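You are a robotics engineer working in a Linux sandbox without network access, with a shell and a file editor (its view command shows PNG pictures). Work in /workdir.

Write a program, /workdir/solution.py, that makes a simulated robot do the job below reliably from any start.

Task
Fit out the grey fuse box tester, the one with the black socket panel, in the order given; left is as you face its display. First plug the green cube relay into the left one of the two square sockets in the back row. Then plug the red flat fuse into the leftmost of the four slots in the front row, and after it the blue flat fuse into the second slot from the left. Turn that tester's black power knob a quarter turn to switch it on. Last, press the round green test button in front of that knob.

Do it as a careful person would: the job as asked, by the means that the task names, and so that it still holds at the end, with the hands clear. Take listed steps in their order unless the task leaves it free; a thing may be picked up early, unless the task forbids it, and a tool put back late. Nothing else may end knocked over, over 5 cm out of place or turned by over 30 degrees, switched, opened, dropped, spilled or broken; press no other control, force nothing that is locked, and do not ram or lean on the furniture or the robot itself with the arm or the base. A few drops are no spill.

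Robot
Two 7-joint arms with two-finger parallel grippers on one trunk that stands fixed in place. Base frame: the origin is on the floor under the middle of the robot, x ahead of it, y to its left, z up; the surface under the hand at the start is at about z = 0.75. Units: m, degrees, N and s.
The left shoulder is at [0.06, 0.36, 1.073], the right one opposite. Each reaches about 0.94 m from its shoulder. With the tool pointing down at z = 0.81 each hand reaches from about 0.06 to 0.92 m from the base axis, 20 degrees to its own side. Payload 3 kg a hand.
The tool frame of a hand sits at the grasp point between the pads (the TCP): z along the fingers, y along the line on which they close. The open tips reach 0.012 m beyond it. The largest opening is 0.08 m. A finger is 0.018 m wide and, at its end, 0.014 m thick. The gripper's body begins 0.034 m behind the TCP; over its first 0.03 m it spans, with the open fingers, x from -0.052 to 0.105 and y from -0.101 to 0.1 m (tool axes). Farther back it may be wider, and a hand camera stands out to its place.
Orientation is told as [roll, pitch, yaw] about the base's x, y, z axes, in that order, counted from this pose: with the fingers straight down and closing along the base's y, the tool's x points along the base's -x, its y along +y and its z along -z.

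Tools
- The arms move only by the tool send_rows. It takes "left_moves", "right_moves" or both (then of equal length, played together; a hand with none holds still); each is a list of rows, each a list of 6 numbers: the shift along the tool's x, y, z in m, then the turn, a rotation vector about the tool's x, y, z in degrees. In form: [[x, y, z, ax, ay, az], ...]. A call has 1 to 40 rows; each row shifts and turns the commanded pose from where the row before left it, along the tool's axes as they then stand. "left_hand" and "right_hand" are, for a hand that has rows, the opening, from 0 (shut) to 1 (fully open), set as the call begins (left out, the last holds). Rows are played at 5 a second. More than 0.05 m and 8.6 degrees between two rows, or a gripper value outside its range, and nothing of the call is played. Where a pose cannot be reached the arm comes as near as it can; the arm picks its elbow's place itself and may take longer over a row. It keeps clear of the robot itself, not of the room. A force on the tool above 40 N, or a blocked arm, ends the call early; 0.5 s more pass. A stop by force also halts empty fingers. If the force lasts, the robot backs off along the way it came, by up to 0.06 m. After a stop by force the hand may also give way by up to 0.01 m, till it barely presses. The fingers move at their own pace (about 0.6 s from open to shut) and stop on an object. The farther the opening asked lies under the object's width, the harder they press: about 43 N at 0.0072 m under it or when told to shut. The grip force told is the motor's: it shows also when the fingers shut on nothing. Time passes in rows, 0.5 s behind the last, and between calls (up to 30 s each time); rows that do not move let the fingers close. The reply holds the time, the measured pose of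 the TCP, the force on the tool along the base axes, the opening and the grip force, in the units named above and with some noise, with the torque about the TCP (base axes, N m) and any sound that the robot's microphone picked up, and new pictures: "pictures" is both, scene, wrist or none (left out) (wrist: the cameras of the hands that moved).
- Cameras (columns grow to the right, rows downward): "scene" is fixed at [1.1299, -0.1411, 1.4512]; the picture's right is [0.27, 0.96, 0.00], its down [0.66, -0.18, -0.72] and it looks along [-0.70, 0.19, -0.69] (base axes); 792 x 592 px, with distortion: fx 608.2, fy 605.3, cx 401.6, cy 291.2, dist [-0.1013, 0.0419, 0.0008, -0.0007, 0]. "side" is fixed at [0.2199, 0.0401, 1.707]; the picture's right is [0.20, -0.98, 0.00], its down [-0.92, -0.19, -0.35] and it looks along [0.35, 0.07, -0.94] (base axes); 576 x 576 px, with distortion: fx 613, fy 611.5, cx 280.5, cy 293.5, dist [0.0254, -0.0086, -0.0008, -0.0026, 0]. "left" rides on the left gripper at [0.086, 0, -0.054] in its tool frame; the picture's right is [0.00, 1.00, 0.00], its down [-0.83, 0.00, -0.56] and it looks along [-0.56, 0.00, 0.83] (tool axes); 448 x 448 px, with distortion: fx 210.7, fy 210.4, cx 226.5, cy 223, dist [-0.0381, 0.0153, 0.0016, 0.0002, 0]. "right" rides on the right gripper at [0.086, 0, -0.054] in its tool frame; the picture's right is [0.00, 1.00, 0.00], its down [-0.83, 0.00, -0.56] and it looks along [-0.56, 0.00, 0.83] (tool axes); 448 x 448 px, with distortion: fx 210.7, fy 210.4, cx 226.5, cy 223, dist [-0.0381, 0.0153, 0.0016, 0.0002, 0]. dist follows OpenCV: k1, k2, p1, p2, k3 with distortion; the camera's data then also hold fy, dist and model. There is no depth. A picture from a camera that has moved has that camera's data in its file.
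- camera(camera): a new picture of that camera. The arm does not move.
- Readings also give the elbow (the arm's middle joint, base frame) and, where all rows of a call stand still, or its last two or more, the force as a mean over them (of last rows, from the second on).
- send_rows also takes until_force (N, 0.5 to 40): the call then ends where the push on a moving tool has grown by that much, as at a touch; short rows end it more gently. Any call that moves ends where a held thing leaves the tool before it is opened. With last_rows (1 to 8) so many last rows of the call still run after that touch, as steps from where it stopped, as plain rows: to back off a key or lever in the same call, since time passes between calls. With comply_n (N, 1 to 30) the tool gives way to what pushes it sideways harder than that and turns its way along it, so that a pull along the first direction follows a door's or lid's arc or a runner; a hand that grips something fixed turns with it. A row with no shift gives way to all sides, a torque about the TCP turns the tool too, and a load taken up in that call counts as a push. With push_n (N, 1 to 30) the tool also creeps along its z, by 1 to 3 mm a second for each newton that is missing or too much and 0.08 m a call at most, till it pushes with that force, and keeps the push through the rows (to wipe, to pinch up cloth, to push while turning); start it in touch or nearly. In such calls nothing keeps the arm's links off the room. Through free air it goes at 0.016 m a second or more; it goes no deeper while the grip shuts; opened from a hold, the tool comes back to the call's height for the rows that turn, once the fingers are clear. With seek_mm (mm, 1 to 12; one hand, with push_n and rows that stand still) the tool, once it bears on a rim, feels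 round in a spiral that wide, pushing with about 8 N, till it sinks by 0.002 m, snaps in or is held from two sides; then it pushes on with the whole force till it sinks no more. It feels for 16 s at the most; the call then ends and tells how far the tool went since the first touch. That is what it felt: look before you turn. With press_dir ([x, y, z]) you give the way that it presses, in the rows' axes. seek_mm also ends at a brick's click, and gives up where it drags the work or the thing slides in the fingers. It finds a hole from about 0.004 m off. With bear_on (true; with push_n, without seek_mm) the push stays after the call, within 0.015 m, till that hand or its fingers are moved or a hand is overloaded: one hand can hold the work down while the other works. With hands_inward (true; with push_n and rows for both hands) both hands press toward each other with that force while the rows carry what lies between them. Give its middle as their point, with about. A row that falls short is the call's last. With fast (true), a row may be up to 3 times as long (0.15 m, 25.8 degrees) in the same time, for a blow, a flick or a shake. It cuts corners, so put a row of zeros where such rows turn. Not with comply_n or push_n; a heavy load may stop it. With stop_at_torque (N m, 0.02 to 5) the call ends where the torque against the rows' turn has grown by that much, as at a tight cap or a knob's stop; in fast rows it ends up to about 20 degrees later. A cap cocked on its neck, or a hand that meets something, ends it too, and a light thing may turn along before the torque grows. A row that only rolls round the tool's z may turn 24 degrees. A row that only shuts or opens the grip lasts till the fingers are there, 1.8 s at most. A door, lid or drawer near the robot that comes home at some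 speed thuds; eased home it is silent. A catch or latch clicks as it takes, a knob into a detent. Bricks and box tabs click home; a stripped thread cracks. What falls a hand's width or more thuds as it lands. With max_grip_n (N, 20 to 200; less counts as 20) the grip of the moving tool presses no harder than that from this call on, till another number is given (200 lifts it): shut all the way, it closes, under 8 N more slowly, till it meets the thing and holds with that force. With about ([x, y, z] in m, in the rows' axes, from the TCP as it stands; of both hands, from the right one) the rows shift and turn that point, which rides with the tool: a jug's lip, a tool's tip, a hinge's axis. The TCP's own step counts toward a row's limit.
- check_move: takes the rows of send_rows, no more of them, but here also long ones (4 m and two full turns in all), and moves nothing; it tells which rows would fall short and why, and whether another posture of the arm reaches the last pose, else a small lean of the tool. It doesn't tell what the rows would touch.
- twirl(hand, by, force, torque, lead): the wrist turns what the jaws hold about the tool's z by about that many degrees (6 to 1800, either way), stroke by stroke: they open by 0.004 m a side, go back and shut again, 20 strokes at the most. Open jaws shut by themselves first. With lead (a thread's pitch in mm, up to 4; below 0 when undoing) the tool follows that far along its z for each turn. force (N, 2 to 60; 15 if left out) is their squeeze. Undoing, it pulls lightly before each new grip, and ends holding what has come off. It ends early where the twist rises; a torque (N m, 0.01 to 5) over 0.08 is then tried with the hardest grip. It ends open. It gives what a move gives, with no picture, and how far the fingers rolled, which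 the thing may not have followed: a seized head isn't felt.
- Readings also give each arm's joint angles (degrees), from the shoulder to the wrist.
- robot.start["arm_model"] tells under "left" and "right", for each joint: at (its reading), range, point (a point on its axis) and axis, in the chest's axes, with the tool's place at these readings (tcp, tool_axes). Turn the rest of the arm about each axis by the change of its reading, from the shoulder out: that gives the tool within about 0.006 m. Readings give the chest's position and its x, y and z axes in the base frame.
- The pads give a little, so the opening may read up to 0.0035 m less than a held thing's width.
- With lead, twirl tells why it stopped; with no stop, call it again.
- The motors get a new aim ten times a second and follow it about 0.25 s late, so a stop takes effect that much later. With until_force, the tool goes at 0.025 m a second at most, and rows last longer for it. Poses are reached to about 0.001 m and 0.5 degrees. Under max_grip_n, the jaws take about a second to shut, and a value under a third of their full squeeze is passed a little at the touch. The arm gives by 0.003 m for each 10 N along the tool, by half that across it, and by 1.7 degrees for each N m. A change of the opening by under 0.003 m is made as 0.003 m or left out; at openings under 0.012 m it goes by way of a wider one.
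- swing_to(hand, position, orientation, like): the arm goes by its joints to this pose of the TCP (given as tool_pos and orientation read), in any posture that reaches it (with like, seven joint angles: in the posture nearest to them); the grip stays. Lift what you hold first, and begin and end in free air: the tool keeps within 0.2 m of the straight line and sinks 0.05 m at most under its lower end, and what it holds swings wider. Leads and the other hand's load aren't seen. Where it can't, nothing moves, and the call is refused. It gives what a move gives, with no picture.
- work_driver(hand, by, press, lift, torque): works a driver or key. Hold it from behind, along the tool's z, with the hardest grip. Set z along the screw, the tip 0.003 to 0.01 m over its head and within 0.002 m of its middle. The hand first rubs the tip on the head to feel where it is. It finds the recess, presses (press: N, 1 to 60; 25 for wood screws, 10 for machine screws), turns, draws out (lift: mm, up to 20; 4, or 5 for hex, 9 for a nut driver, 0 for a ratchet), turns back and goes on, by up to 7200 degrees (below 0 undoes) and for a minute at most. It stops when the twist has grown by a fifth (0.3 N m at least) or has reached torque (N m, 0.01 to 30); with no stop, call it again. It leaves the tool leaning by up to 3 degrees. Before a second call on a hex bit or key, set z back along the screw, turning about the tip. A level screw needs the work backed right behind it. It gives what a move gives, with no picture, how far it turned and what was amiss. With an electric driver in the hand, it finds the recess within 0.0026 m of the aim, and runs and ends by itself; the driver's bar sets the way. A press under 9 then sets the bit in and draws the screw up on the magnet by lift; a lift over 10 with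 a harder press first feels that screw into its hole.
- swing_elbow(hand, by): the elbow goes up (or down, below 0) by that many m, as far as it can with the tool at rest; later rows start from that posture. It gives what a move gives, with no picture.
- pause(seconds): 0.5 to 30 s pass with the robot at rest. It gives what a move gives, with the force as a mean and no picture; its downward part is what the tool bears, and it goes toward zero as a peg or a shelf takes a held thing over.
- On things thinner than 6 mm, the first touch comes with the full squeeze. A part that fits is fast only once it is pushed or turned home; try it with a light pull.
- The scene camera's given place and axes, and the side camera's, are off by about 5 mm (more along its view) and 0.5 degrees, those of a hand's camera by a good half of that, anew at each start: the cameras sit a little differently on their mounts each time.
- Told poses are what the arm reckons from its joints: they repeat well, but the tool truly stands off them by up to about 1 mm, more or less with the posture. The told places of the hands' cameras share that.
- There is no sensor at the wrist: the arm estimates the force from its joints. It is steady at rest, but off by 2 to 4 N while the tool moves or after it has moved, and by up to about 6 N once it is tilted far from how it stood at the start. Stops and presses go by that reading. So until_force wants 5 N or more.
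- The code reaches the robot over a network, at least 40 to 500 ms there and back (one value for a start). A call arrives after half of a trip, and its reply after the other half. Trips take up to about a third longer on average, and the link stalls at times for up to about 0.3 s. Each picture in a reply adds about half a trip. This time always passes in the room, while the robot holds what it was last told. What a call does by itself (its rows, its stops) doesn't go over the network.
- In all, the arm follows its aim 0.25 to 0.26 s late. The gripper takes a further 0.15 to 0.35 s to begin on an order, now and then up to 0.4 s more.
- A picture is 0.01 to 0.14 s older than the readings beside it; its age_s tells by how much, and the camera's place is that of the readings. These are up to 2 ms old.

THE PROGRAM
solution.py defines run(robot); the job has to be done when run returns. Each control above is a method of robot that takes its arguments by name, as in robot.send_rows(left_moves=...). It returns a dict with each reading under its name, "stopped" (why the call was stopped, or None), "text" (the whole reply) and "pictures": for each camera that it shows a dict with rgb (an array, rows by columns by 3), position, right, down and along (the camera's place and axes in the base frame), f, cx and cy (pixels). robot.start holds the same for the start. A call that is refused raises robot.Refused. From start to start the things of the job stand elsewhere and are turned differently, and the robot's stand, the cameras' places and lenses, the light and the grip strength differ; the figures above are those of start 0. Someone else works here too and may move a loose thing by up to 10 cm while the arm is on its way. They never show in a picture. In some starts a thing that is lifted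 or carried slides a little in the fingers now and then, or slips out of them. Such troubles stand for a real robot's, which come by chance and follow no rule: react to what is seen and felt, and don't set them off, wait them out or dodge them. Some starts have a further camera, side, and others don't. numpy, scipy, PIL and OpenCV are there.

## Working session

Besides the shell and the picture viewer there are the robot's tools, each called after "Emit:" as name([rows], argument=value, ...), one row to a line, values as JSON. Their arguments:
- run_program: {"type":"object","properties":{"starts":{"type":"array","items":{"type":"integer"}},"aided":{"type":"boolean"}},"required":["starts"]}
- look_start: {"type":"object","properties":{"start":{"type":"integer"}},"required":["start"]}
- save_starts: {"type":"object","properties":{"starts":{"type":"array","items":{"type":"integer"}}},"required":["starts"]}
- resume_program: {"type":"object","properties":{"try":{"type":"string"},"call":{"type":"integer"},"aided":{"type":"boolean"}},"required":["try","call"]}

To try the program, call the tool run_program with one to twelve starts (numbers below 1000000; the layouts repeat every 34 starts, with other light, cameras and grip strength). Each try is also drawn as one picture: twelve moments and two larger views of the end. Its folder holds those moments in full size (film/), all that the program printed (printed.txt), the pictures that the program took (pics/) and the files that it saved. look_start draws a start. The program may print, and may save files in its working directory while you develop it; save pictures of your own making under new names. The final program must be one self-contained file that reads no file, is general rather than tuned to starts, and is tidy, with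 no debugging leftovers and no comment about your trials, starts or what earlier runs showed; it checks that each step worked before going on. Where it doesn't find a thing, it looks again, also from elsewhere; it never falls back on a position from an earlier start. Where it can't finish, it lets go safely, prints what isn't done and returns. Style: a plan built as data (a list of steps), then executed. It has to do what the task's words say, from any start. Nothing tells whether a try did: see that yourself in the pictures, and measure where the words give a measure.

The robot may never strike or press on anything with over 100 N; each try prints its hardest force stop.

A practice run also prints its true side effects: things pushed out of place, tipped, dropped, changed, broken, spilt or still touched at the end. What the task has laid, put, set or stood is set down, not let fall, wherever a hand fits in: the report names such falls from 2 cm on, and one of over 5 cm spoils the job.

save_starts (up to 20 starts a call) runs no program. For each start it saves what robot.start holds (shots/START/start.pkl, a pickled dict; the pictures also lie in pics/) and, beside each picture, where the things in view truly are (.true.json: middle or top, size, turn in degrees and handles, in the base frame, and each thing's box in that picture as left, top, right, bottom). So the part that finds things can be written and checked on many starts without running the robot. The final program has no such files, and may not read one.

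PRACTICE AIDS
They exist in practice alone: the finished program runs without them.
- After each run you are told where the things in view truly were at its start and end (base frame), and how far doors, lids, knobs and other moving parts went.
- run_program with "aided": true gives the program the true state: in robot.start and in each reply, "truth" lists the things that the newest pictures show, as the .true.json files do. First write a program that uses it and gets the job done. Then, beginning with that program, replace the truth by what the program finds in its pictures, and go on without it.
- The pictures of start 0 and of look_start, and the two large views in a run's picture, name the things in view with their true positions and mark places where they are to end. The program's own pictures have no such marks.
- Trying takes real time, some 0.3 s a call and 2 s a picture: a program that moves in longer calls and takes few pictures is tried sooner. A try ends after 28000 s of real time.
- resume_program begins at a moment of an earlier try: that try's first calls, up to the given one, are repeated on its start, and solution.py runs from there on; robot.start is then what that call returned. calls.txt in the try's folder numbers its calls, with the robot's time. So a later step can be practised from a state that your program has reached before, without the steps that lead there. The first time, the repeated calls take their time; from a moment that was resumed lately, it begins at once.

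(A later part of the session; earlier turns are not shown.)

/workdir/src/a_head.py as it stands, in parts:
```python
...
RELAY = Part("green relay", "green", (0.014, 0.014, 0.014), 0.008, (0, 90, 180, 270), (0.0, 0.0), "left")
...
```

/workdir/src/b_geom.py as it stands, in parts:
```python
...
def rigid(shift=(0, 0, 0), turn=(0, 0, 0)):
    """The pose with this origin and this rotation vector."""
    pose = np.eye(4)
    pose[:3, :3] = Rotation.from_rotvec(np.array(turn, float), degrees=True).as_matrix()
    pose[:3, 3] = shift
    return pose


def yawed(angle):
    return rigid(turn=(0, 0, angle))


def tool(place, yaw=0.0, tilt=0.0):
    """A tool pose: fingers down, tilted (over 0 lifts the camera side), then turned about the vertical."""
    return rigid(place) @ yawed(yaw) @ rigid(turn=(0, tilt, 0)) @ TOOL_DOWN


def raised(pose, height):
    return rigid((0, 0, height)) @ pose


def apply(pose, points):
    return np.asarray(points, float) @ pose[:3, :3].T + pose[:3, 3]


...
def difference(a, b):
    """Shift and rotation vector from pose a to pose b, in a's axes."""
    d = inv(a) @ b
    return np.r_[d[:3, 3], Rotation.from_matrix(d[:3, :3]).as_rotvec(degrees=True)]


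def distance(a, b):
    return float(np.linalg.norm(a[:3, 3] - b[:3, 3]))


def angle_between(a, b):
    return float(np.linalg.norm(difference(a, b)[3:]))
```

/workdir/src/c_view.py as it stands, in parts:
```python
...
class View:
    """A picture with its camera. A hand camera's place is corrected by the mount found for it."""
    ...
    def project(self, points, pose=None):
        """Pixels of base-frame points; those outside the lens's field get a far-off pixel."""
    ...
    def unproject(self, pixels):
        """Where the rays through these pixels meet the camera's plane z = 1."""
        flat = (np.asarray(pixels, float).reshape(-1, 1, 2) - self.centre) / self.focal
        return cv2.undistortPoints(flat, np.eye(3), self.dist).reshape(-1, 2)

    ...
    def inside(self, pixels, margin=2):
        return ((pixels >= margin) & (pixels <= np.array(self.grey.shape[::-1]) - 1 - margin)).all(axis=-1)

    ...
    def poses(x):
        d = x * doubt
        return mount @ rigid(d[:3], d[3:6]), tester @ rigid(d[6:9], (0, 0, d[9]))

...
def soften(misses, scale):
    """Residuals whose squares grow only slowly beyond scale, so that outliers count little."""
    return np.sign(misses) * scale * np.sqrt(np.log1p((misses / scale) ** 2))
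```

```bash
cd /workdir; cat > src/d_parts.py <<'E'


# ---------------------------------------------------------------- parts in pictures

def patches(view, colour):
    """Contours of the patches of that colour."""
    rgb = cv2.GaussianBlur(view.rgb, (0, 0), 0.6)
    red, green, blue = np.moveaxis(rgb, 2, 0)
    own, rival = {"red": (red, np.maximum(blue, 2 * green - blue)),     # orange isn't red
                  "green": (green, np.maximum(red, blue)),
                  "blue": (blue, np.maximum(red, green))}[colour]
    mask = cv2.morphologyEx(np.uint8(own - rival > 0.22 * (own + 15)), cv2.MORPH_CLOSE, np.ones((3, 3)))
    contours, _ = cv2.findContours(mask, cv2.RETR_EXTERNAL, cv2.CHAIN_APPROX_NONE)
    return [c for c in contours if cv2.contourArea(c) >= 15]


def hull_area(pixels):
    return cv2.contourArea(cv2.convexHull(np.float32(pixels).reshape(-1, 2)))


def middle_of(contour):
    moments = cv2.moments(cv2.convexHull(contour))
    return np.array([moments["m10"], moments["m01"]]) / moments["m00"]


def usual_area(view, part, place):
    """About how many pixels the part covers when it rests there."""
    flat = np.sort(part.half)[::-1]
    return np.mean([hull_area(view.project(apply(rigid(place) @ yawed(a), CORNERS * flat))) for a in (0, 45, 90)])


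def patch_at(view, part, place, reach):
    """The patch of the part's colour and about its size that lies nearest to a place, or None."""
    pixel, area = view.project(place), usual_area(view, part, place)
    reach *= view.focal[0] / np.linalg.norm(place - view.pose[:3, 3])
    near = [(np.linalg.norm(middle_of(c) - pixel), c) for c in patches(view, part.colour)
            if 0.2 * area < hull_area(c) < 2.5 * area]
    return min((n for n in near if n[0] < reach), key=lambda n: n[0], default=(0, None))[1]


class Outline:
    """The rim of a patch, found to a fraction of a pixel and freed of the lens's distortion."""

    def __init__(self, view, contour):
        self.view = view
        self.middle = view.unproject(middle_of(contour))[0]
        hull = cv2.convexHull(contour, clockwise=False)[:, 0].astype(float)
        along = np.r_[0, np.cumsum(np.linalg.norm(np.roll(hull, -1, axis=0) - hull, axis=1))]
        at = np.linspace(0, along[-1], 80, endpoint=False)
        rim = np.c_[tuple(np.interp(at, along, np.r_[c, c[0]]) for c in hull.T)]
        normal = (np.roll(rim, -1, axis=0) - np.roll(rim, 1, axis=0))[:, ::-1] * (1, -1)
        normal /= np.maximum(np.linalg.norm(normal, axis=1), 1e-9)[:, None]
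        steps = np.arange(-2.5, 2.6, 0.25)
        line = rim[:, None] + steps[None, :, None] * normal[:, None]
        profile = np.stack([map_coordinates(channel, [line[..., 1], line[..., 0]], order=1, mode="nearest")
                            for channel in np.moveaxis(cv2.GaussianBlur(view.rgb, (0, 0), 0.6), 2, 0)], axis=-1)
        change = np.linalg.norm(profile[:, 4:] - profile[:, :-4], axis=-1)
        weight = np.maximum(change - 0.6 * change.max(axis=1, keepdims=True), 1e-6)
        edge = rim + normal * (weight @ steps[2:-2] / weight.sum(axis=1))[:, None]
        real = np.array([abs(cv2.pointPolygonTest(contour, tuple(p), True)) < 2 for p in rim])
        self.points = view.unproject(edge)[real & view.inside(rim)]

    def misses(self, part, pose):
        """How many pixels each rim point lies outside the part's silhouette at that pose."""
        local = apply(inv(self.view.pose) @ pose, CORNERS * (np.array(part.half) - EDGE_RADIUS))
        depth = np.maximum(local[:, 2], 1e-3)
        flat = local[:, :2] / depth[:, None]
        order = cv2.convexHull(np.float32(flat), clockwise=False, returnPoints=False)[:, 0]
        corner = flat[order]
        side = np.roll(corner, -1, axis=0) - corner
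        length = np.maximum((side ** 2).sum(axis=1), 1e-18)
        offset = self.points[:, None] - corner
        share = np.clip((offset * side).sum(axis=-1) / length, 0, 1)
        gap = np.linalg.norm(offset - share[..., None] * side, axis=-1).min(axis=1)
        outside = (offset[..., 0] * side[:, 1] - offset[..., 1] * side[:, 0] > 0).any(axis=1)
        return (np.where(outside, gap, -gap) - EDGE_RADIUS / depth.mean()) * self.view.focal[0]

    def match(self, part, pose):
        """The share of the rim that lies on the part's silhouette."""
        return float((abs(self.misses(part, pose)) < 1.3).sum()) / max(len(self.points), 50)


def fit_part(part, outlines, guess, doubt, axes=np.eye(4)):
    """The pose near guess that suits the outlines best, and its cost.

    doubt tells how far the guess may be off: three shifts and three turns, along the given axes.
    """
    pivot = rigid(guess[:3, 3] - axes[:3, 3]) @ axes
    rest = inv(pivot) @ guess

    def pose(x):
        return pivot @ rigid(*np.split(x * doubt, 2)) @ rest

    def residuals(x, scale):
        at = pose(x)
        return np.concatenate([soften(o.misses(part, at), scale) for o in outlines] + [0.7 * x])

    x = np.zeros(6)
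    for scale in (3.0, 0.7):
        result = least_squares(residuals, x, args=(scale,), ftol=1e-4, xtol=1e-4, max_nfev=25)
        x = result.x
    return pose(x), result.cost


def crossing(outlines):
    """The point nearest to the rays through the outlines' middles."""
    rays = [o.view.pose[:3, :3] @ np.r_[o.middle, 1.0] for o in outlines]
    across = [np.eye(3) - np.outer(r, r) / (r @ r) for r in rays]
    return np.linalg.lstsq(sum(across), sum(a @ o.view.pose[:3, 3] for a, o in zip(across, outlines)), rcond=None)[0]


def body_pose(part, outlines):
    """The pose of the part's body from two or more outlines; which way the pins point is left open."""
    place = rigid(crossing(outlines))
    if part is RELAY:
        level = [yawed(a) for a in (0, 30, 60)]
    else:
        level = [yawed(a) @ rigid(turn=t) for t in ((0, 90, 0), (90, 0, 0), (0, 0, 0)) for a in (0, 45, 90, 135)]
    best = min((fit_part(part, outlines, place @ s, (0.01, 0.01, 0.01, 1, 1, 40)) for s in level), key=lambda f: f[1])
    if min(o.match(part, best[0]) for o in outlines) > 0.8:
        return best[0]
    askew = [rigid(turn=t) for t in Rotation.random(12, random_state=0).as_rotvec(degrees=True)]
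    free = min((fit_part(part, outlines, s, (0.01, 0.01, 0.01, 40, 40, 40))
                for s in [best[0]] + [place @ a for a in askew]), key=lambda f: f[1])
    return free[0] if free[1] < 0.6 * best[1] else best[0]


def pin_box(part):
    """The corners of the space that the pins take."""
    return CORNERS * (*part.half[:2], part.pins / 2) - (0, 0, part.half[2] + part.pins / 2)


def pin_texture(part, pose, views):
    """How busy the pictures are where the pins would show beside the body."""
    found = []
    for view in views:
        mask = np.zeros(view.grey.shape, np.uint8)
        for corners, value in ((pin_box(part), 1), (CORNERS * (np.array(part.half) + 0.0025), 0)):
            cv2.fillConvexPoly(mask, cv2.convexHull(np.int32(np.round(view.project(apply(pose, corners))))), value)
        smooth = np.log(cv2.GaussianBlur(view.rgb, (0, 0), 0.8) + 20)
        found.extend(np.linalg.norm(np.concatenate(np.gradient(smooth, axis=(0, 1)), axis=2)[mask > 0], axis=1))
    return float(np.sum(found)) / (len(found) + 60)
E
cat > src/e_arms.py <<'E'


# ---------------------------------------------------------------- arms

class Trouble(Exception):
    """Something did not go as it should; the step may be tried again."""


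def heading(pose):
    """A tool pose's turn about the vertical, within the wrist's range, and its lean from straight down."""
    turn = pose @ TOOL_DOWN
    yaw = math.degrees(math.atan2(turn[1, 0] - turn[0, 1], turn[0, 0] + turn[1, 1]))
    yaw = (yaw - WRIST_FROM) % 360 + WRIST_FROM
    return yaw, difference(yawed(yaw), turn)[3:]


def between(a, b, step=0.03, turn=7.0):
    """Tool poses on the straight way from a (left out) to b."""
    (yaw_a, lean_a), (yaw_b, lean_b) = heading(a), heading(b)
    count = max(1, math.ceil(distance(a, b) / step),
                math.ceil((abs(yaw_b - yaw_a) + np.linalg.norm(lean_b - lean_a)) / turn))
    return [rigid(a[:3, 3] + s * (b[:3, 3] - a[:3, 3])) @ yawed(yaw_a + s * (yaw_b - yaw_a))
            @ rigid(turn=lean_a + s * (lean_b - lean_a)) @ TOOL_DOWN for s in np.arange(1, count + 1) / count]


def rows_through(poses, step=0.03, turn=7.0):
    fine = poses[:1] + [p for a, b in zip(poses, poses[1:]) for p in between(a, b, step, turn)]
    return [difference(a, b).tolist() for a, b in zip(fine, fine[1:])]


class Arm:
    """One arm with its gripper and camera."""

    def __init__(self, robot, name, readings):
        self.robot, self.name = robot, name
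        self.readings = readings        # shared by both arms
        self.rest_joints = list(readings[name + "_joint angles"])
        self.mount = None

    @property
    def pose(self):
        turn = Rotation.from_euler("xyz", self.readings[self.name + "_orientation"], degrees=True)
        return rigid(self.readings[self.name + "_tool_pos"], turn.as_rotvec(degrees=True)) @ TOOL_DOWN

    @property
    def gap(self):
        return self.readings[self.name + "_finger_gap"]

    def call(self, control, **arguments):
        try:
            reply = getattr(self.robot, control)(**arguments)
        except self.robot.Refused as refusal:
            raise Trouble(f"{control} was refused: {refusal}") from refusal
        self.readings.update(reply)
        return reply

    def play(self, rows, gap=None, **options):
        """Play rows. True if they ended at the touch that until_force asks for."""
        if gap is not None:
            options[self.name + "_hand"] = gap / FULL_GAP
        for first in range(0, len(rows), 40):
            stopped = self.call("send_rows", **{self.name + "_moves": rows[first:first + 40]}, **options)["stopped"]
            if stopped and "as much as was asked" in stopped:
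                return True
            if stopped:
                raise Trouble(f"the {self.name} hand was stopped: {stopped}")
        return False

    def move(self, *poses, step=0.03, turn=7.0, **options):
        """Go through the poses. True if a touch ended the move."""
        if self.play(rows_through([self.pose, *poses], step, turn), **options):
            return True
        if distance(self.pose, poses[-1]) > 0.015 or angle_between(self.pose, poses[-1]) > 5:
            raise Trouble(f"the {self.name} hand fell short of a pose")
        return False

    def settle(self, pose):
        """Take out what a move has left over."""
        for _ in range(2):
            if distance(self.pose, pose) > 0.0003 or angle_between(self.pose, pose) > 0.4:
                self.move(pose)

    def feel(self, pose, force=6, step=0.004):
        """Go slowly toward a pose. True if something was touched on the way."""
        return self.move(pose, step=step, until_force=force)

    def set_gap(self, gap, grip_force=200):
        self.play([[0.0] * 6] * 7, gap, max_grip_n=grip_force)

    def reaches(self, poses):
        """Whether rows would take the tool through these poses."""
        rows = rows_through([self.pose, *poses], step=0.15, turn=25.0)
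        return len(rows) <= 40 and "short" not in self.call("check_move", **{self.name + "_moves": rows})["text"]

    def swing(self, pose):
        """Go to a pose by the joints, back into a posture like the first."""
        orientation = Rotation.from_matrix((pose @ TOOL_DOWN)[:3, :3]).as_euler("xyz", degrees=True)
        self.call("swing_to", hand=self.name, position=pose[:3, 3].tolist(), orientation=orientation.tolist(),
                  like=self.rest_joints)

    def look(self):
        return View(self.call("camera", camera=self.name)["pictures"][self.name], self.mount)
E
cat >> src/a_head.py <<'E'
EDGE_RADIUS = 0.001     # of the parts' bodies

# The hands, in the tool's frame.
FULL_GAP = 0.08
FINGER_HALF = 0.0088
FINGER_TIP = 0.0123
CAMERA = np.array([0.086, 0.0, -0.054])
CAMERA_AIM = np.array([-0.41, 0.0, 0.912])      # into the part of the picture that the fingers leave free
WRIST_FROM = -125       # yaws are counted from here on, so that no turn runs into the wrist's end
E
cat > dev/e9.py <<'E'
def run(robot):
    rd=dict(robot.start);a=Arm(robot,'right',rd);l=Arm(robot,'left',rd)
    f=open('out.txt','w')
    def chk(arm,poses):
        r=arm.call('check_move',**{arm.name+'_moves':rows_through([arm.pose,*poses],0.15,25.)});print({k:v for k,v in r.items() if k!='text'},r['text'],file=f)
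    chk(a,[tool((0.6,-0.1,0.9))])
    chk(a,[tool((1.0,0.1,0.9))])
    chk(a,[tool((0.6,-0.1,0.9),-120)])
    chk(a,[tool((0.6,0.28,1.1))])
    l.move(tool((0.45,0.45,1.1)))
    for x in (0.672,0.722,0.772):
      for y in (0.01,0.06,0.11):
        for fy,sy in((-0.027,0.028),(-0.147,-0.027)):
          g=tool((x-0.272,y+fy-0.013,0.7655),-90,50);s=tool((x-0.088,y+sy,0.82),0,-40)
          print(x,y,fy,end=' ',file=f);chk(a,[raised(g,0.05),g,raised(g,0.09),raised(s,0.04),s])
    r=a.call('camera',camera='right');print(list(r),file=f)
    f.close()
E
cat src/[a-e]_*.py dev/e9.py > solution.py
```

```text
(no output)
```

Emit:
run_program(starts=[0], aided=true)

```text
start 0: the program ran to its end; ended at 11 s after 24 calls; force stops 0; side effects: none; picture: runs/012_start0/film.png
truly, at the start (base frame, m): cube relay middle [0.53, 0.324, 0.768], turned 135.0 degrees; fuse box tester horn relay socket top [0.772, 0.11, 0.79], turned -90.0 degrees; flat-pin fuse middle [0.5, 0.083, 0.754], turned -180.0 degrees; fuse box tester ten-amp slot top [0.695, 0.138, 0.79], turned -90.0 degrees; flat-pin fuse middle [0.5, -0.037, 0.754], turned -180.0 degrees; fuse box tester fifteen-amp slot top [0.695, 0.083, 0.79], turned -90.0 degrees; fuse box tester power switch middle [0.79, -0.115, 0.793], turned to 0.0 degrees (shut 0.0, open 90.0); fuse box tester test button middle [0.695, -0.115, 0.786], slid to -0.0 (shut 0.0, open 0.005); flat-pin fuse middle [0.755, -0.236, 0.754], turned -74.0 degrees; flat-pin fuse middle [0.755, -0.298, 0.754], turned -103.0 degrees; wire bundle middle [0.67, -0.38, 0.758], turned 179.0 degrees; flat-pin fuse middle [0.805, -0.251, 0.754], turned -106.0 degrees; flat-pin fuse middle [0.804, -0.288, 0.754], turned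 -76.0 degrees; wire bundle middle [0.67, -0.43, 0.758], turned -179.0 degrees; cube relay middle [0.901, -0.241, 0.768], turned -179.0 degrees; wire bundle middle [0.67, -0.48, 0.758], turned -179.0 degrees
truly, at the end (base frame, m): cube relay middle [0.53, 0.324, 0.768], turned 135.0 degrees; fuse box tester horn relay socket top [0.772, 0.11, 0.79], turned -90.0 degrees; flat-pin fuse middle [0.5, 0.083, 0.754], turned -180.0 degrees; fuse box tester ten-amp slot top [0.695, 0.138, 0.79], turned -90.0 degrees; flat-pin fuse middle [0.5, -0.037, 0.754], turned -180.0 degrees; fuse box tester fifteen-amp slot top [0.695, 0.083, 0.79], turned -90.0 degrees; fuse box tester power switch middle [0.79, -0.115, 0.793], turned to 0.0 degrees (shut 0.0, open 90.0); fuse box tester test button middle [0.695, -0.115, 0.786], slid to -0.0 (shut 0.0, open 0.005); flat-pin fuse middle [0.755, -0.236, 0.754], turned -74.0 degrees; flat-pin fuse middle [0.755, -0.298, 0.754], turned -103.0 degrees; wire bundle middle [0.67, -0.38, 0.758], turned 179.0 degrees; flat-pin fuse middle [0.805, -0.251, 0.754], turned -106.0 degrees; flat-pin fuse middle [0.804, -0.288, 0.754], turned -76.0 degrees; wire bundle middle [0.67, -0.43, 0.758], turned -179.0 degrees; cube relay middle [0.901, -0.241, 0.768], turned -179.0 degrees; continuity tester test button middle [0.695, 0.585, 0.791], slid to -0.0 (shut 0.0, open 0.005)
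truly, parts that move: fuse box tester power switch turns from 0 (shut) to 90 (open) degrees: 0 at the start, 0 to 0 on the way, 0 at the end; fuse box tester test button slides from 0 (shut) to 5 (open) mm: -0 at the start, -0 to -0 on the way, -0 at the end; continuity tester test button slides from 0 (shut) to 5 (open) mm: -0 at the start, -0 to -0 on the way, -0 at the end
```

```bash
cd /workdir; cat $(ls -d runs/*|tail -1)/out.txt | cut -c1-520
```

```text
{'stopped': None, 'every row is in reach': '', 'truth': [{'name': 'cube relay', 'centre': [0.53, 0.324, 0.768], 'size': [0.028, 0.028, 0.036], 'yaw': 135.0, 'tilt': 0, 'foot_top_z': [0.75, 0.786]}, {'name': 'fuse box tester horn relay socket', 'top': [0.772, 0.11, 0.79], 'size': [0.031, 0.031], 'yaw': -90.0}, {'name': 'flat-pin fuse', 'centre': [0.5, 0.083, 0.754], 'size': [0.029, 0.009, 0.034], 'yaw': -180.0, 'tilt': 90, 'foot_top_z': [0.75, 0.759]}, {'name': 'fuse box tester ten-amp slot', 'top': [0.695, 0.138, 0
{'stopped': None, 'right hand would fall short': 'row 2, 3, 4 (row 2: the arm is stretched; short by 0.029 m and 0.0 degrees; no clear posture reaches the last pose from here)', 'truth': [{'name': 'cube relay', 'centre': [0.53, 0.324, 0.768], 'size': [0.028, 0.028, 0.036], 'yaw': 135.0, 'tilt': 0, 'foot_top_z': [0.75, 0.786]}, {'name': 'fuse box tester horn relay socket', 'top': [0.772, 0.11, 0.79], 'size': [0.031, 0.031], 'yaw': -90.0}, {'name': 'flat-pin fuse', 'centre': [0.5, 0.083, 0.754], 'size': [0.029, 0.009
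{'stopped': None, 'every row is in reach': '', 'truth': [{'name': 'cube relay', 'centre': [0.53, 0.324, 0.768], 'size': [0.028, 0.028, 0.036], 'yaw': 135.0, 'tilt': 0, 'foot_top_z': [0.75, 0.786]}, {'name': 'fuse box tester horn relay socket', 'top': [0.772, 0.11, 0.79], 'size': [0.031, 0.031], 'yaw': -90.0}, {'name': 'flat-pin fuse', 'centre': [0.5, 0.083, 0.754], 'size': [0.029, 0.009, 0.034], 'yaw': -180.0, 'tilt': 90, 'foot_top_z': [0.75, 0.759]}, {'name': 'fuse box tester ten-amp slot', 'top': [0.695, 0.138, 0
{'stopped': None, 'right hand would fall short': 'row 4 (row 4: the arm would meet the other arm; short by 0.131 m and 0.0 degrees; no clear posture reaches the last pose from here)', 'truth': [{'name': 'cube relay', 'centre': [0.53, 0.324, 0.768], 'size': [0.028, 0.028, 0.036], 'yaw': 135.0, 'tilt': 0, 'foot_top_z': [0.75, 0.786]}, {'name': 'fuse box tester horn relay socket', 'top': [0.772, 0.11, 0.79], 'size': [0.031, 0.031], 'yaw': -90.0}, {'name': 'flat-pin fuse', 'centre': [0.5, 0.083, 0.754], 'size': [0.029,
0.672 0.01 -0.027 {'stopped': None, 'every row is in reach': '', 'truth': [{'name': 'cube relay', 'centre': [0.53, 0.324, 0.768], 'size': [0.028, 0.028, 0.036], 'yaw': 135.0, 'tilt': 0, 'foot_top_z': [0.75, 0.786]}, {'name': 'fuse box tester horn relay socket', 'top': [0.772, 0.11, 0.79], 'size': [0.031, 0.031], 'yaw': -90.0}, {'name': 'flat-pin fuse', 'centre': [0.5, 0.083, 0.754], 'size': [0.029, 0.009, 0.034], 'yaw': -180.0, 'tilt': 90, 'foot_top_z': [0.75, 0.759]}, {'name': 'fuse box tester ten-amp slot', 'top'
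0.672 0.01 -0.147 {'stopped': None, 'every row is in reach': '', 'truth': [{'name': 'cube relay', 'centre': [0.53, 0.324, 0.768], 'size': [0.028, 0.028, 0.036], 'yaw': 135.0, 'tilt': 0, 'foot_top_z': [0.75, 0.786]}, {'name': 'fuse box tester horn relay socket', 'top': [0.772, 0.11, 0.79], 'size': [0.031, 0.031], 'yaw': -90.0}, {'name': 'flat-pin fuse', 'centre': [0.5, 0.083, 0.754], 'size': [0.029, 0.009, 0.034], 'yaw': -180.0, 'tilt': 90, 'foot_top_z': [0.75, 0.759]}, {'name': 'fuse box tester ten-amp slot', 'top'
0.672 0.06 -0.027 {'stopped': None, 'every row is in reach': '', 'truth': [{'name': 'cube relay', 'centre': [0.53, 0.324, 0.768], 'size': [0.028, 0.028, 0.036], 'yaw': 135.0, 'tilt': 0, 'foot_top_z': [0.75, 0.786]}, {'name': 'fuse box tester horn relay socket', 'top': [0.772, 0.11, 0.79], 'size': [0.031, 0.031], 'yaw': -90.0}, {'name': 'flat-pin fuse', 'centre': [0.5, 0.083, 0.754], 'size': [0.029, 0.009, 0.034], 'yaw': -180.0, 'tilt': 90, 'foot_top_z': [0.75, 0.759]}, {'name': 'fuse box tester ten-amp slot', 'top'
0.672 0.06 -0.147 {'stopped': None, 'every row is in reach': '', 'truth': [{'name': 'cube relay', 'centre': [0.53, 0.324, 0.768], 'size': [0.028, 0.028, 0.036], 'yaw': 135.0, 'tilt': 0, 'foot_top_z': [0.75, 0.786]}, {'name': 'fuse box tester horn relay socket', 'top': [0.772, 0.11, 0.79], 'size': [0.031, 0.031], 'yaw': -90.0}, {'name': 'flat-pin fuse', 'centre': [0.5, 0.083, 0.754], 'size': [0.029, 0.009, 0.034], 'yaw': -180.0, 'tilt': 90, 'foot_top_z': [0.75, 0.759]}, {'name': 'fuse box tester ten-amp slot', 'top'
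0.672 0.11 -0.027 {'stopped': None, 'every row is in reach': '', 'truth': [{'name': 'cube relay', 'centre': [0.53, 0.324, 0.768], 'size': [0.028, 0.028, 0.036], 'yaw': 135.0, 'tilt': 0, 'foot_top_z': [0.75, 0.786]}, {'name': 'fuse box tester horn relay socket', 'top': [0.772, 0.11, 0.79], 'size': [0.031, 0.031], 'yaw': -90.0}, {'name': 'flat-pin fuse', 'centre': [0.5, 0.083, 0.754], 'size': [0.029, 0.009, 0.034], 'yaw': -180.0, 'tilt': 90, 'foot_top_z': [0.75, 0.759]}, {'name': 'fuse box tester ten-amp slot', 'top'
0.672 0.11 -0.147 {'stopped': None, 'every row is in reach': '', 'truth': [{'name': 'cube relay', 'centre': [0.53, 0.324, 0.768], 'size': [0.028, 0.028, 0.036], 'yaw': 135.0, 'tilt': 0, 'foot_top_z': [0.75, 0.786]}, {'name': 'fuse box tester horn relay socket', 'top': [0.772, 0.11, 0.79], 'size': [0.031, 0.031], 'yaw': -90.0}, {'name': 'flat-pin fuse', 'centre': [0.5, 0.083, 0.754], 'size': [0.029, 0.009, 0.034], 'yaw': -180.0, 'tilt': 90, 'foot_top_z': [0.75, 0.759]}, {'name': 'fuse box tester ten-amp slot', 'top'
0.722 0.01 -0.027 {'stopped': None, 'every row is in reach': '', 'truth': [{'name': 'cube relay', 'centre': [0.53, 0.324, 0.768], 'size': [0.028, 0.028, 0.036], 'yaw': 135.0, 'tilt': 0, 'foot_top_z': [0.75, 0.786]}, {'name': 'fuse box tester horn relay socket', 'top': [0.772, 0.11, 0.79], 'size': [0.031, 0.031], 'yaw': -90.0}, {'name': 'flat-pin fuse', 'centre': [0.5, 0.083, 0.754], 'size': [0.029, 0.009, 0.034], 'yaw': -180.0, 'tilt': 90, 'foot_top_z': [0.75, 0.759]}, {'name': 'fuse box tester ten-amp slot', 'top'
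0.722 0.01 -0.147 {'stopped': None, 'every row is in reach': '', 'truth': [{'name': 'cube relay', 'centre': [0.53, 0.324, 0.768], 'size': [0.028, 0.028, 0.036], 'yaw': 135.0, 'tilt': 0, 'foot_top_z': [0.75, 0.786]}, {'name': 'fuse box tester horn relay socket', 'top': [0.772, 0.11, 0.79], 'size': [0.031, 0.031], 'yaw': -90.0}, {'name': 'flat-pin fuse', 'centre': [0.5, 0.083, 0.754], 'size': [0.029, 0.009, 0.034], 'yaw': -180.0, 'tilt': 90, 'foot_top_z': [0.75, 0.759]}, {'name': 'fuse box tester ten-amp slot', 'top'
0.722 0.06 -0.027 {'stopped': None, 'every row is in reach': '', 'truth': [{'name': 'cube relay', 'centre': [0.53, 0.324, 0.768], 'size': [0.028, 0.028, 0.036], 'yaw': 135.0, 'tilt': 0, 'foot_top_z': [0.75, 0.786]}, {'name': 'fuse box tester horn relay socket', 'top': [0.772, 0.11, 0.79], 'size': [0.031, 0.031], 'yaw': -90.0}, {'name': 'flat-pin fuse', 'centre': [0.5, 0.083, 0.754], 'size': [0.029, 0.009, 0.034], 'yaw': -180.0, 'tilt': 90, 'foot_top_z': [0.75, 0.759]}, {'name': 'fuse box tester ten-amp slot', 'top'
0.722 0.06 -0.147 {'stopped': None, 'every row is in reach': '', 'truth': [{'name': 'cube relay', 'centre': [0.53, 0.324, 0.768], 'size': [0.028, 0.028, 0.036], 'yaw': 135.0, 'tilt': 0, 'foot_top_z': [0.75, 0.786]}, {'name': 'fuse box tester horn relay socket', 'top': [0.772, 0.11, 0.79], 'size': [0.031, 0.031], 'yaw': -90.0}, {'name': 'flat-pin fuse', 'centre': [0.5, 0.083, 0.754], 'size': [0.029, 0.009, 0.034], 'yaw': -180.0, 'tilt': 90, 'foot_top_z': [0.75, 0.759]}, {'name': 'fuse box tester ten-amp slot', 'top'
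0.722 0.11 -0.027 {'stopped': None, 'every row is in reach': '', 'truth': [{'name': 'cube relay', 'centre': [0.53, 0.324, 0.768], 'size': [0.028, 0.028, 0.036], 'yaw': 135.0, 'tilt': 0, 'foot_top_z': [0.75, 0.786]}, {'name': 'fuse box tester horn relay socket', 'top': [0.772, 0.11, 0.79], 'size': [0.031, 0.031], 'yaw': -90.0}, {'name': 'flat-pin fuse', 'centre': [0.5, 0.083, 0.754], 'size': [0.029, 0.009, 0.034], 'yaw': -180.0, 'tilt': 90, 'foot_top_z': [0.75, 0.759]}, {'name': 'fuse box tester ten-amp slot', 'top'
0.722 0.11 -0.147 {'stopped': None, 'every row is in reach': '', 'truth': [{'name': 'cube relay', 'centre': [0.53, 0.324, 0.768], 'size': [0.028, 0.028, 0.036], 'yaw': 135.0, 'tilt': 0, 'foot_top_z': [0.75, 0.786]}, {'name': 'fuse box tester horn relay socket', 'top': [0.772, 0.11, 0.79], 'size': [0.031, 0.031], 'yaw': -90.0}, {'name': 'flat-pin fuse', 'centre': [0.5, 0.083, 0.754], 'size': [0.029, 0.009, 0.034], 'yaw': -180.0, 'tilt': 90, 'foot_top_z': [0.75, 0.759]}, {'name': 'fuse box tester ten-amp slot', 'top'
0.772 0.01 -0.027 {'stopped': None, 'every row is in reach': '', 'truth': [{'name': 'cube relay', 'centre': [0.53, 0.324, 0.768], 'size': [0.028, 0.028, 0.036], 'yaw': 135.0, 'tilt': 0, 'foot_top_z': [0.75, 0.786]}, {'name': 'fuse box tester horn relay socket', 'top': [0.772, 0.11, 0.79], 'size': [0.031, 0.031], 'yaw': -90.0}, {'name': 'flat-pin fuse', 'centre': [0.5, 0.083, 0.754], 'size': [0.029, 0.009, 0.034], 'yaw': -180.0, 'tilt': 90, 'foot_top_z': [0.75, 0.759]}, {'name': 'fuse box tester ten-amp slot', 'top'
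0.772 0.01 -0.147 {'stopped': None, 'every row is in reach': '', 'truth': [{'name': 'cube relay', 'centre': [0.53, 0.324, 0.768], 'size': [0.028, 0.028, 0.036], 'yaw': 135.0, 'tilt': 0, 'foot_top_z': [0.75, 0.786]}, {'name': 'fuse box tester horn relay socket', 'top': [0.772, 0.11, 0.79], 'size': [0.031, 0.031], 'yaw': -90.0}, {'name': 'flat-pin fuse', 'centre': [0.5, 0.083, 0.754], 'size': [0.029, 0.009, 0.034], 'yaw': -180.0, 'tilt': 90, 'foot_top_z': [0.75, 0.759]}, {'name': 'fuse box tester ten-amp slot', 'top'
0.772 0.06 -0.027 {'stopped': None, 'every row is in reach': '', 'truth': [{'name': 'cube relay', 'centre': [0.53, 0.324, 0.768], 'size': [0.028, 0.028, 0.036], 'yaw': 135.0, 'tilt': 0, 'foot_top_z': [0.75, 0.786]}, {'name': 'fuse box tester horn relay socket', 'top': [0.772, 0.11, 0.79], 'size': [0.031, 0.031], 'yaw': -90.0}, {'name': 'flat-pin fuse', 'centre': [0.5, 0.083, 0.754], 'size': [0.029, 0.009, 0.034], 'yaw': -180.0, 'tilt': 90, 'foot_top_z': [0.75, 0.759]}, {'name': 'fuse box tester ten-amp slot', 'top'
0.772 0.06 -0.147 {'stopped': None, 'every row is in reach': '', 'truth': [{'name': 'cube relay', 'centre': [0.53, 0.324, 0.768], 'size': [0.028, 0.028, 0.036], 'yaw': 135.0, 'tilt': 0, 'foot_top_z': [0.75, 0.786]}, {'name': 'fuse box tester horn relay socket', 'top': [0.772, 0.11, 0.79], 'size': [0.031, 0.031], 'yaw': -90.0}, {'name': 'flat-pin fuse', 'centre': [0.5, 0.083, 0.754], 'size': [0.029, 0.009, 0.034], 'yaw': -180.0, 'tilt': 90, 'foot_top_z': [0.75, 0.759]}, {'name': 'fuse box tester ten-amp slot', 'top'
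0.772 0.11 -0.027 {'stopped': None, 'every row is in reach': '', 'truth': [{'name': 'cube relay', 'centre': [0.53, 0.324, 0.768], 'size': [0.028, 0.028, 0.036], 'yaw': 135.0, 'tilt': 0, 'foot_top_z': [0.75, 0.786]}, {'name': 'fuse box tester horn relay socket', 'top': [0.772, 0.11, 0.79], 'size': [0.031, 0.031], 'yaw': -90.0}, {'name': 'flat-pin fuse', 'centre': [0.5, 0.083, 0.754], 'size': [0.029, 0.009, 0.034], 'yaw': -180.0, 'tilt': 90, 'foot_top_z': [0.75, 0.759]}, {'name': 'fuse box tester ten-amp slot', 'top'
0.772 0.11 -0.147 {'stopped': None, 'every row is in reach': '', 'truth': [{'name': 'cube relay', 'centre': [0.53, 0.324, 0.768], 'size': [0.028, 0.028, 0.036], 'yaw': 135.0, 'tilt': 0, 'foot_top_z': [0.75, 0.786]}, {'name': 'fuse box tester horn relay socket', 'top': [0.772, 0.11, 0.79], 'size': [0.031, 0.031], 'yaw': -90.0}, {'name': 'flat-pin fuse', 'centre': [0.5, 0.083, 0.754], 'size': [0.029, 0.009, 0.034], 'yaw': -180.0, 'tilt': 90, 'foot_top_z': [0.75, 0.759]}, {'name': 'fuse box tester ten-amp slot', 'top'
['stopped', 'text', 'taken', 'truth', 'pictures']
```

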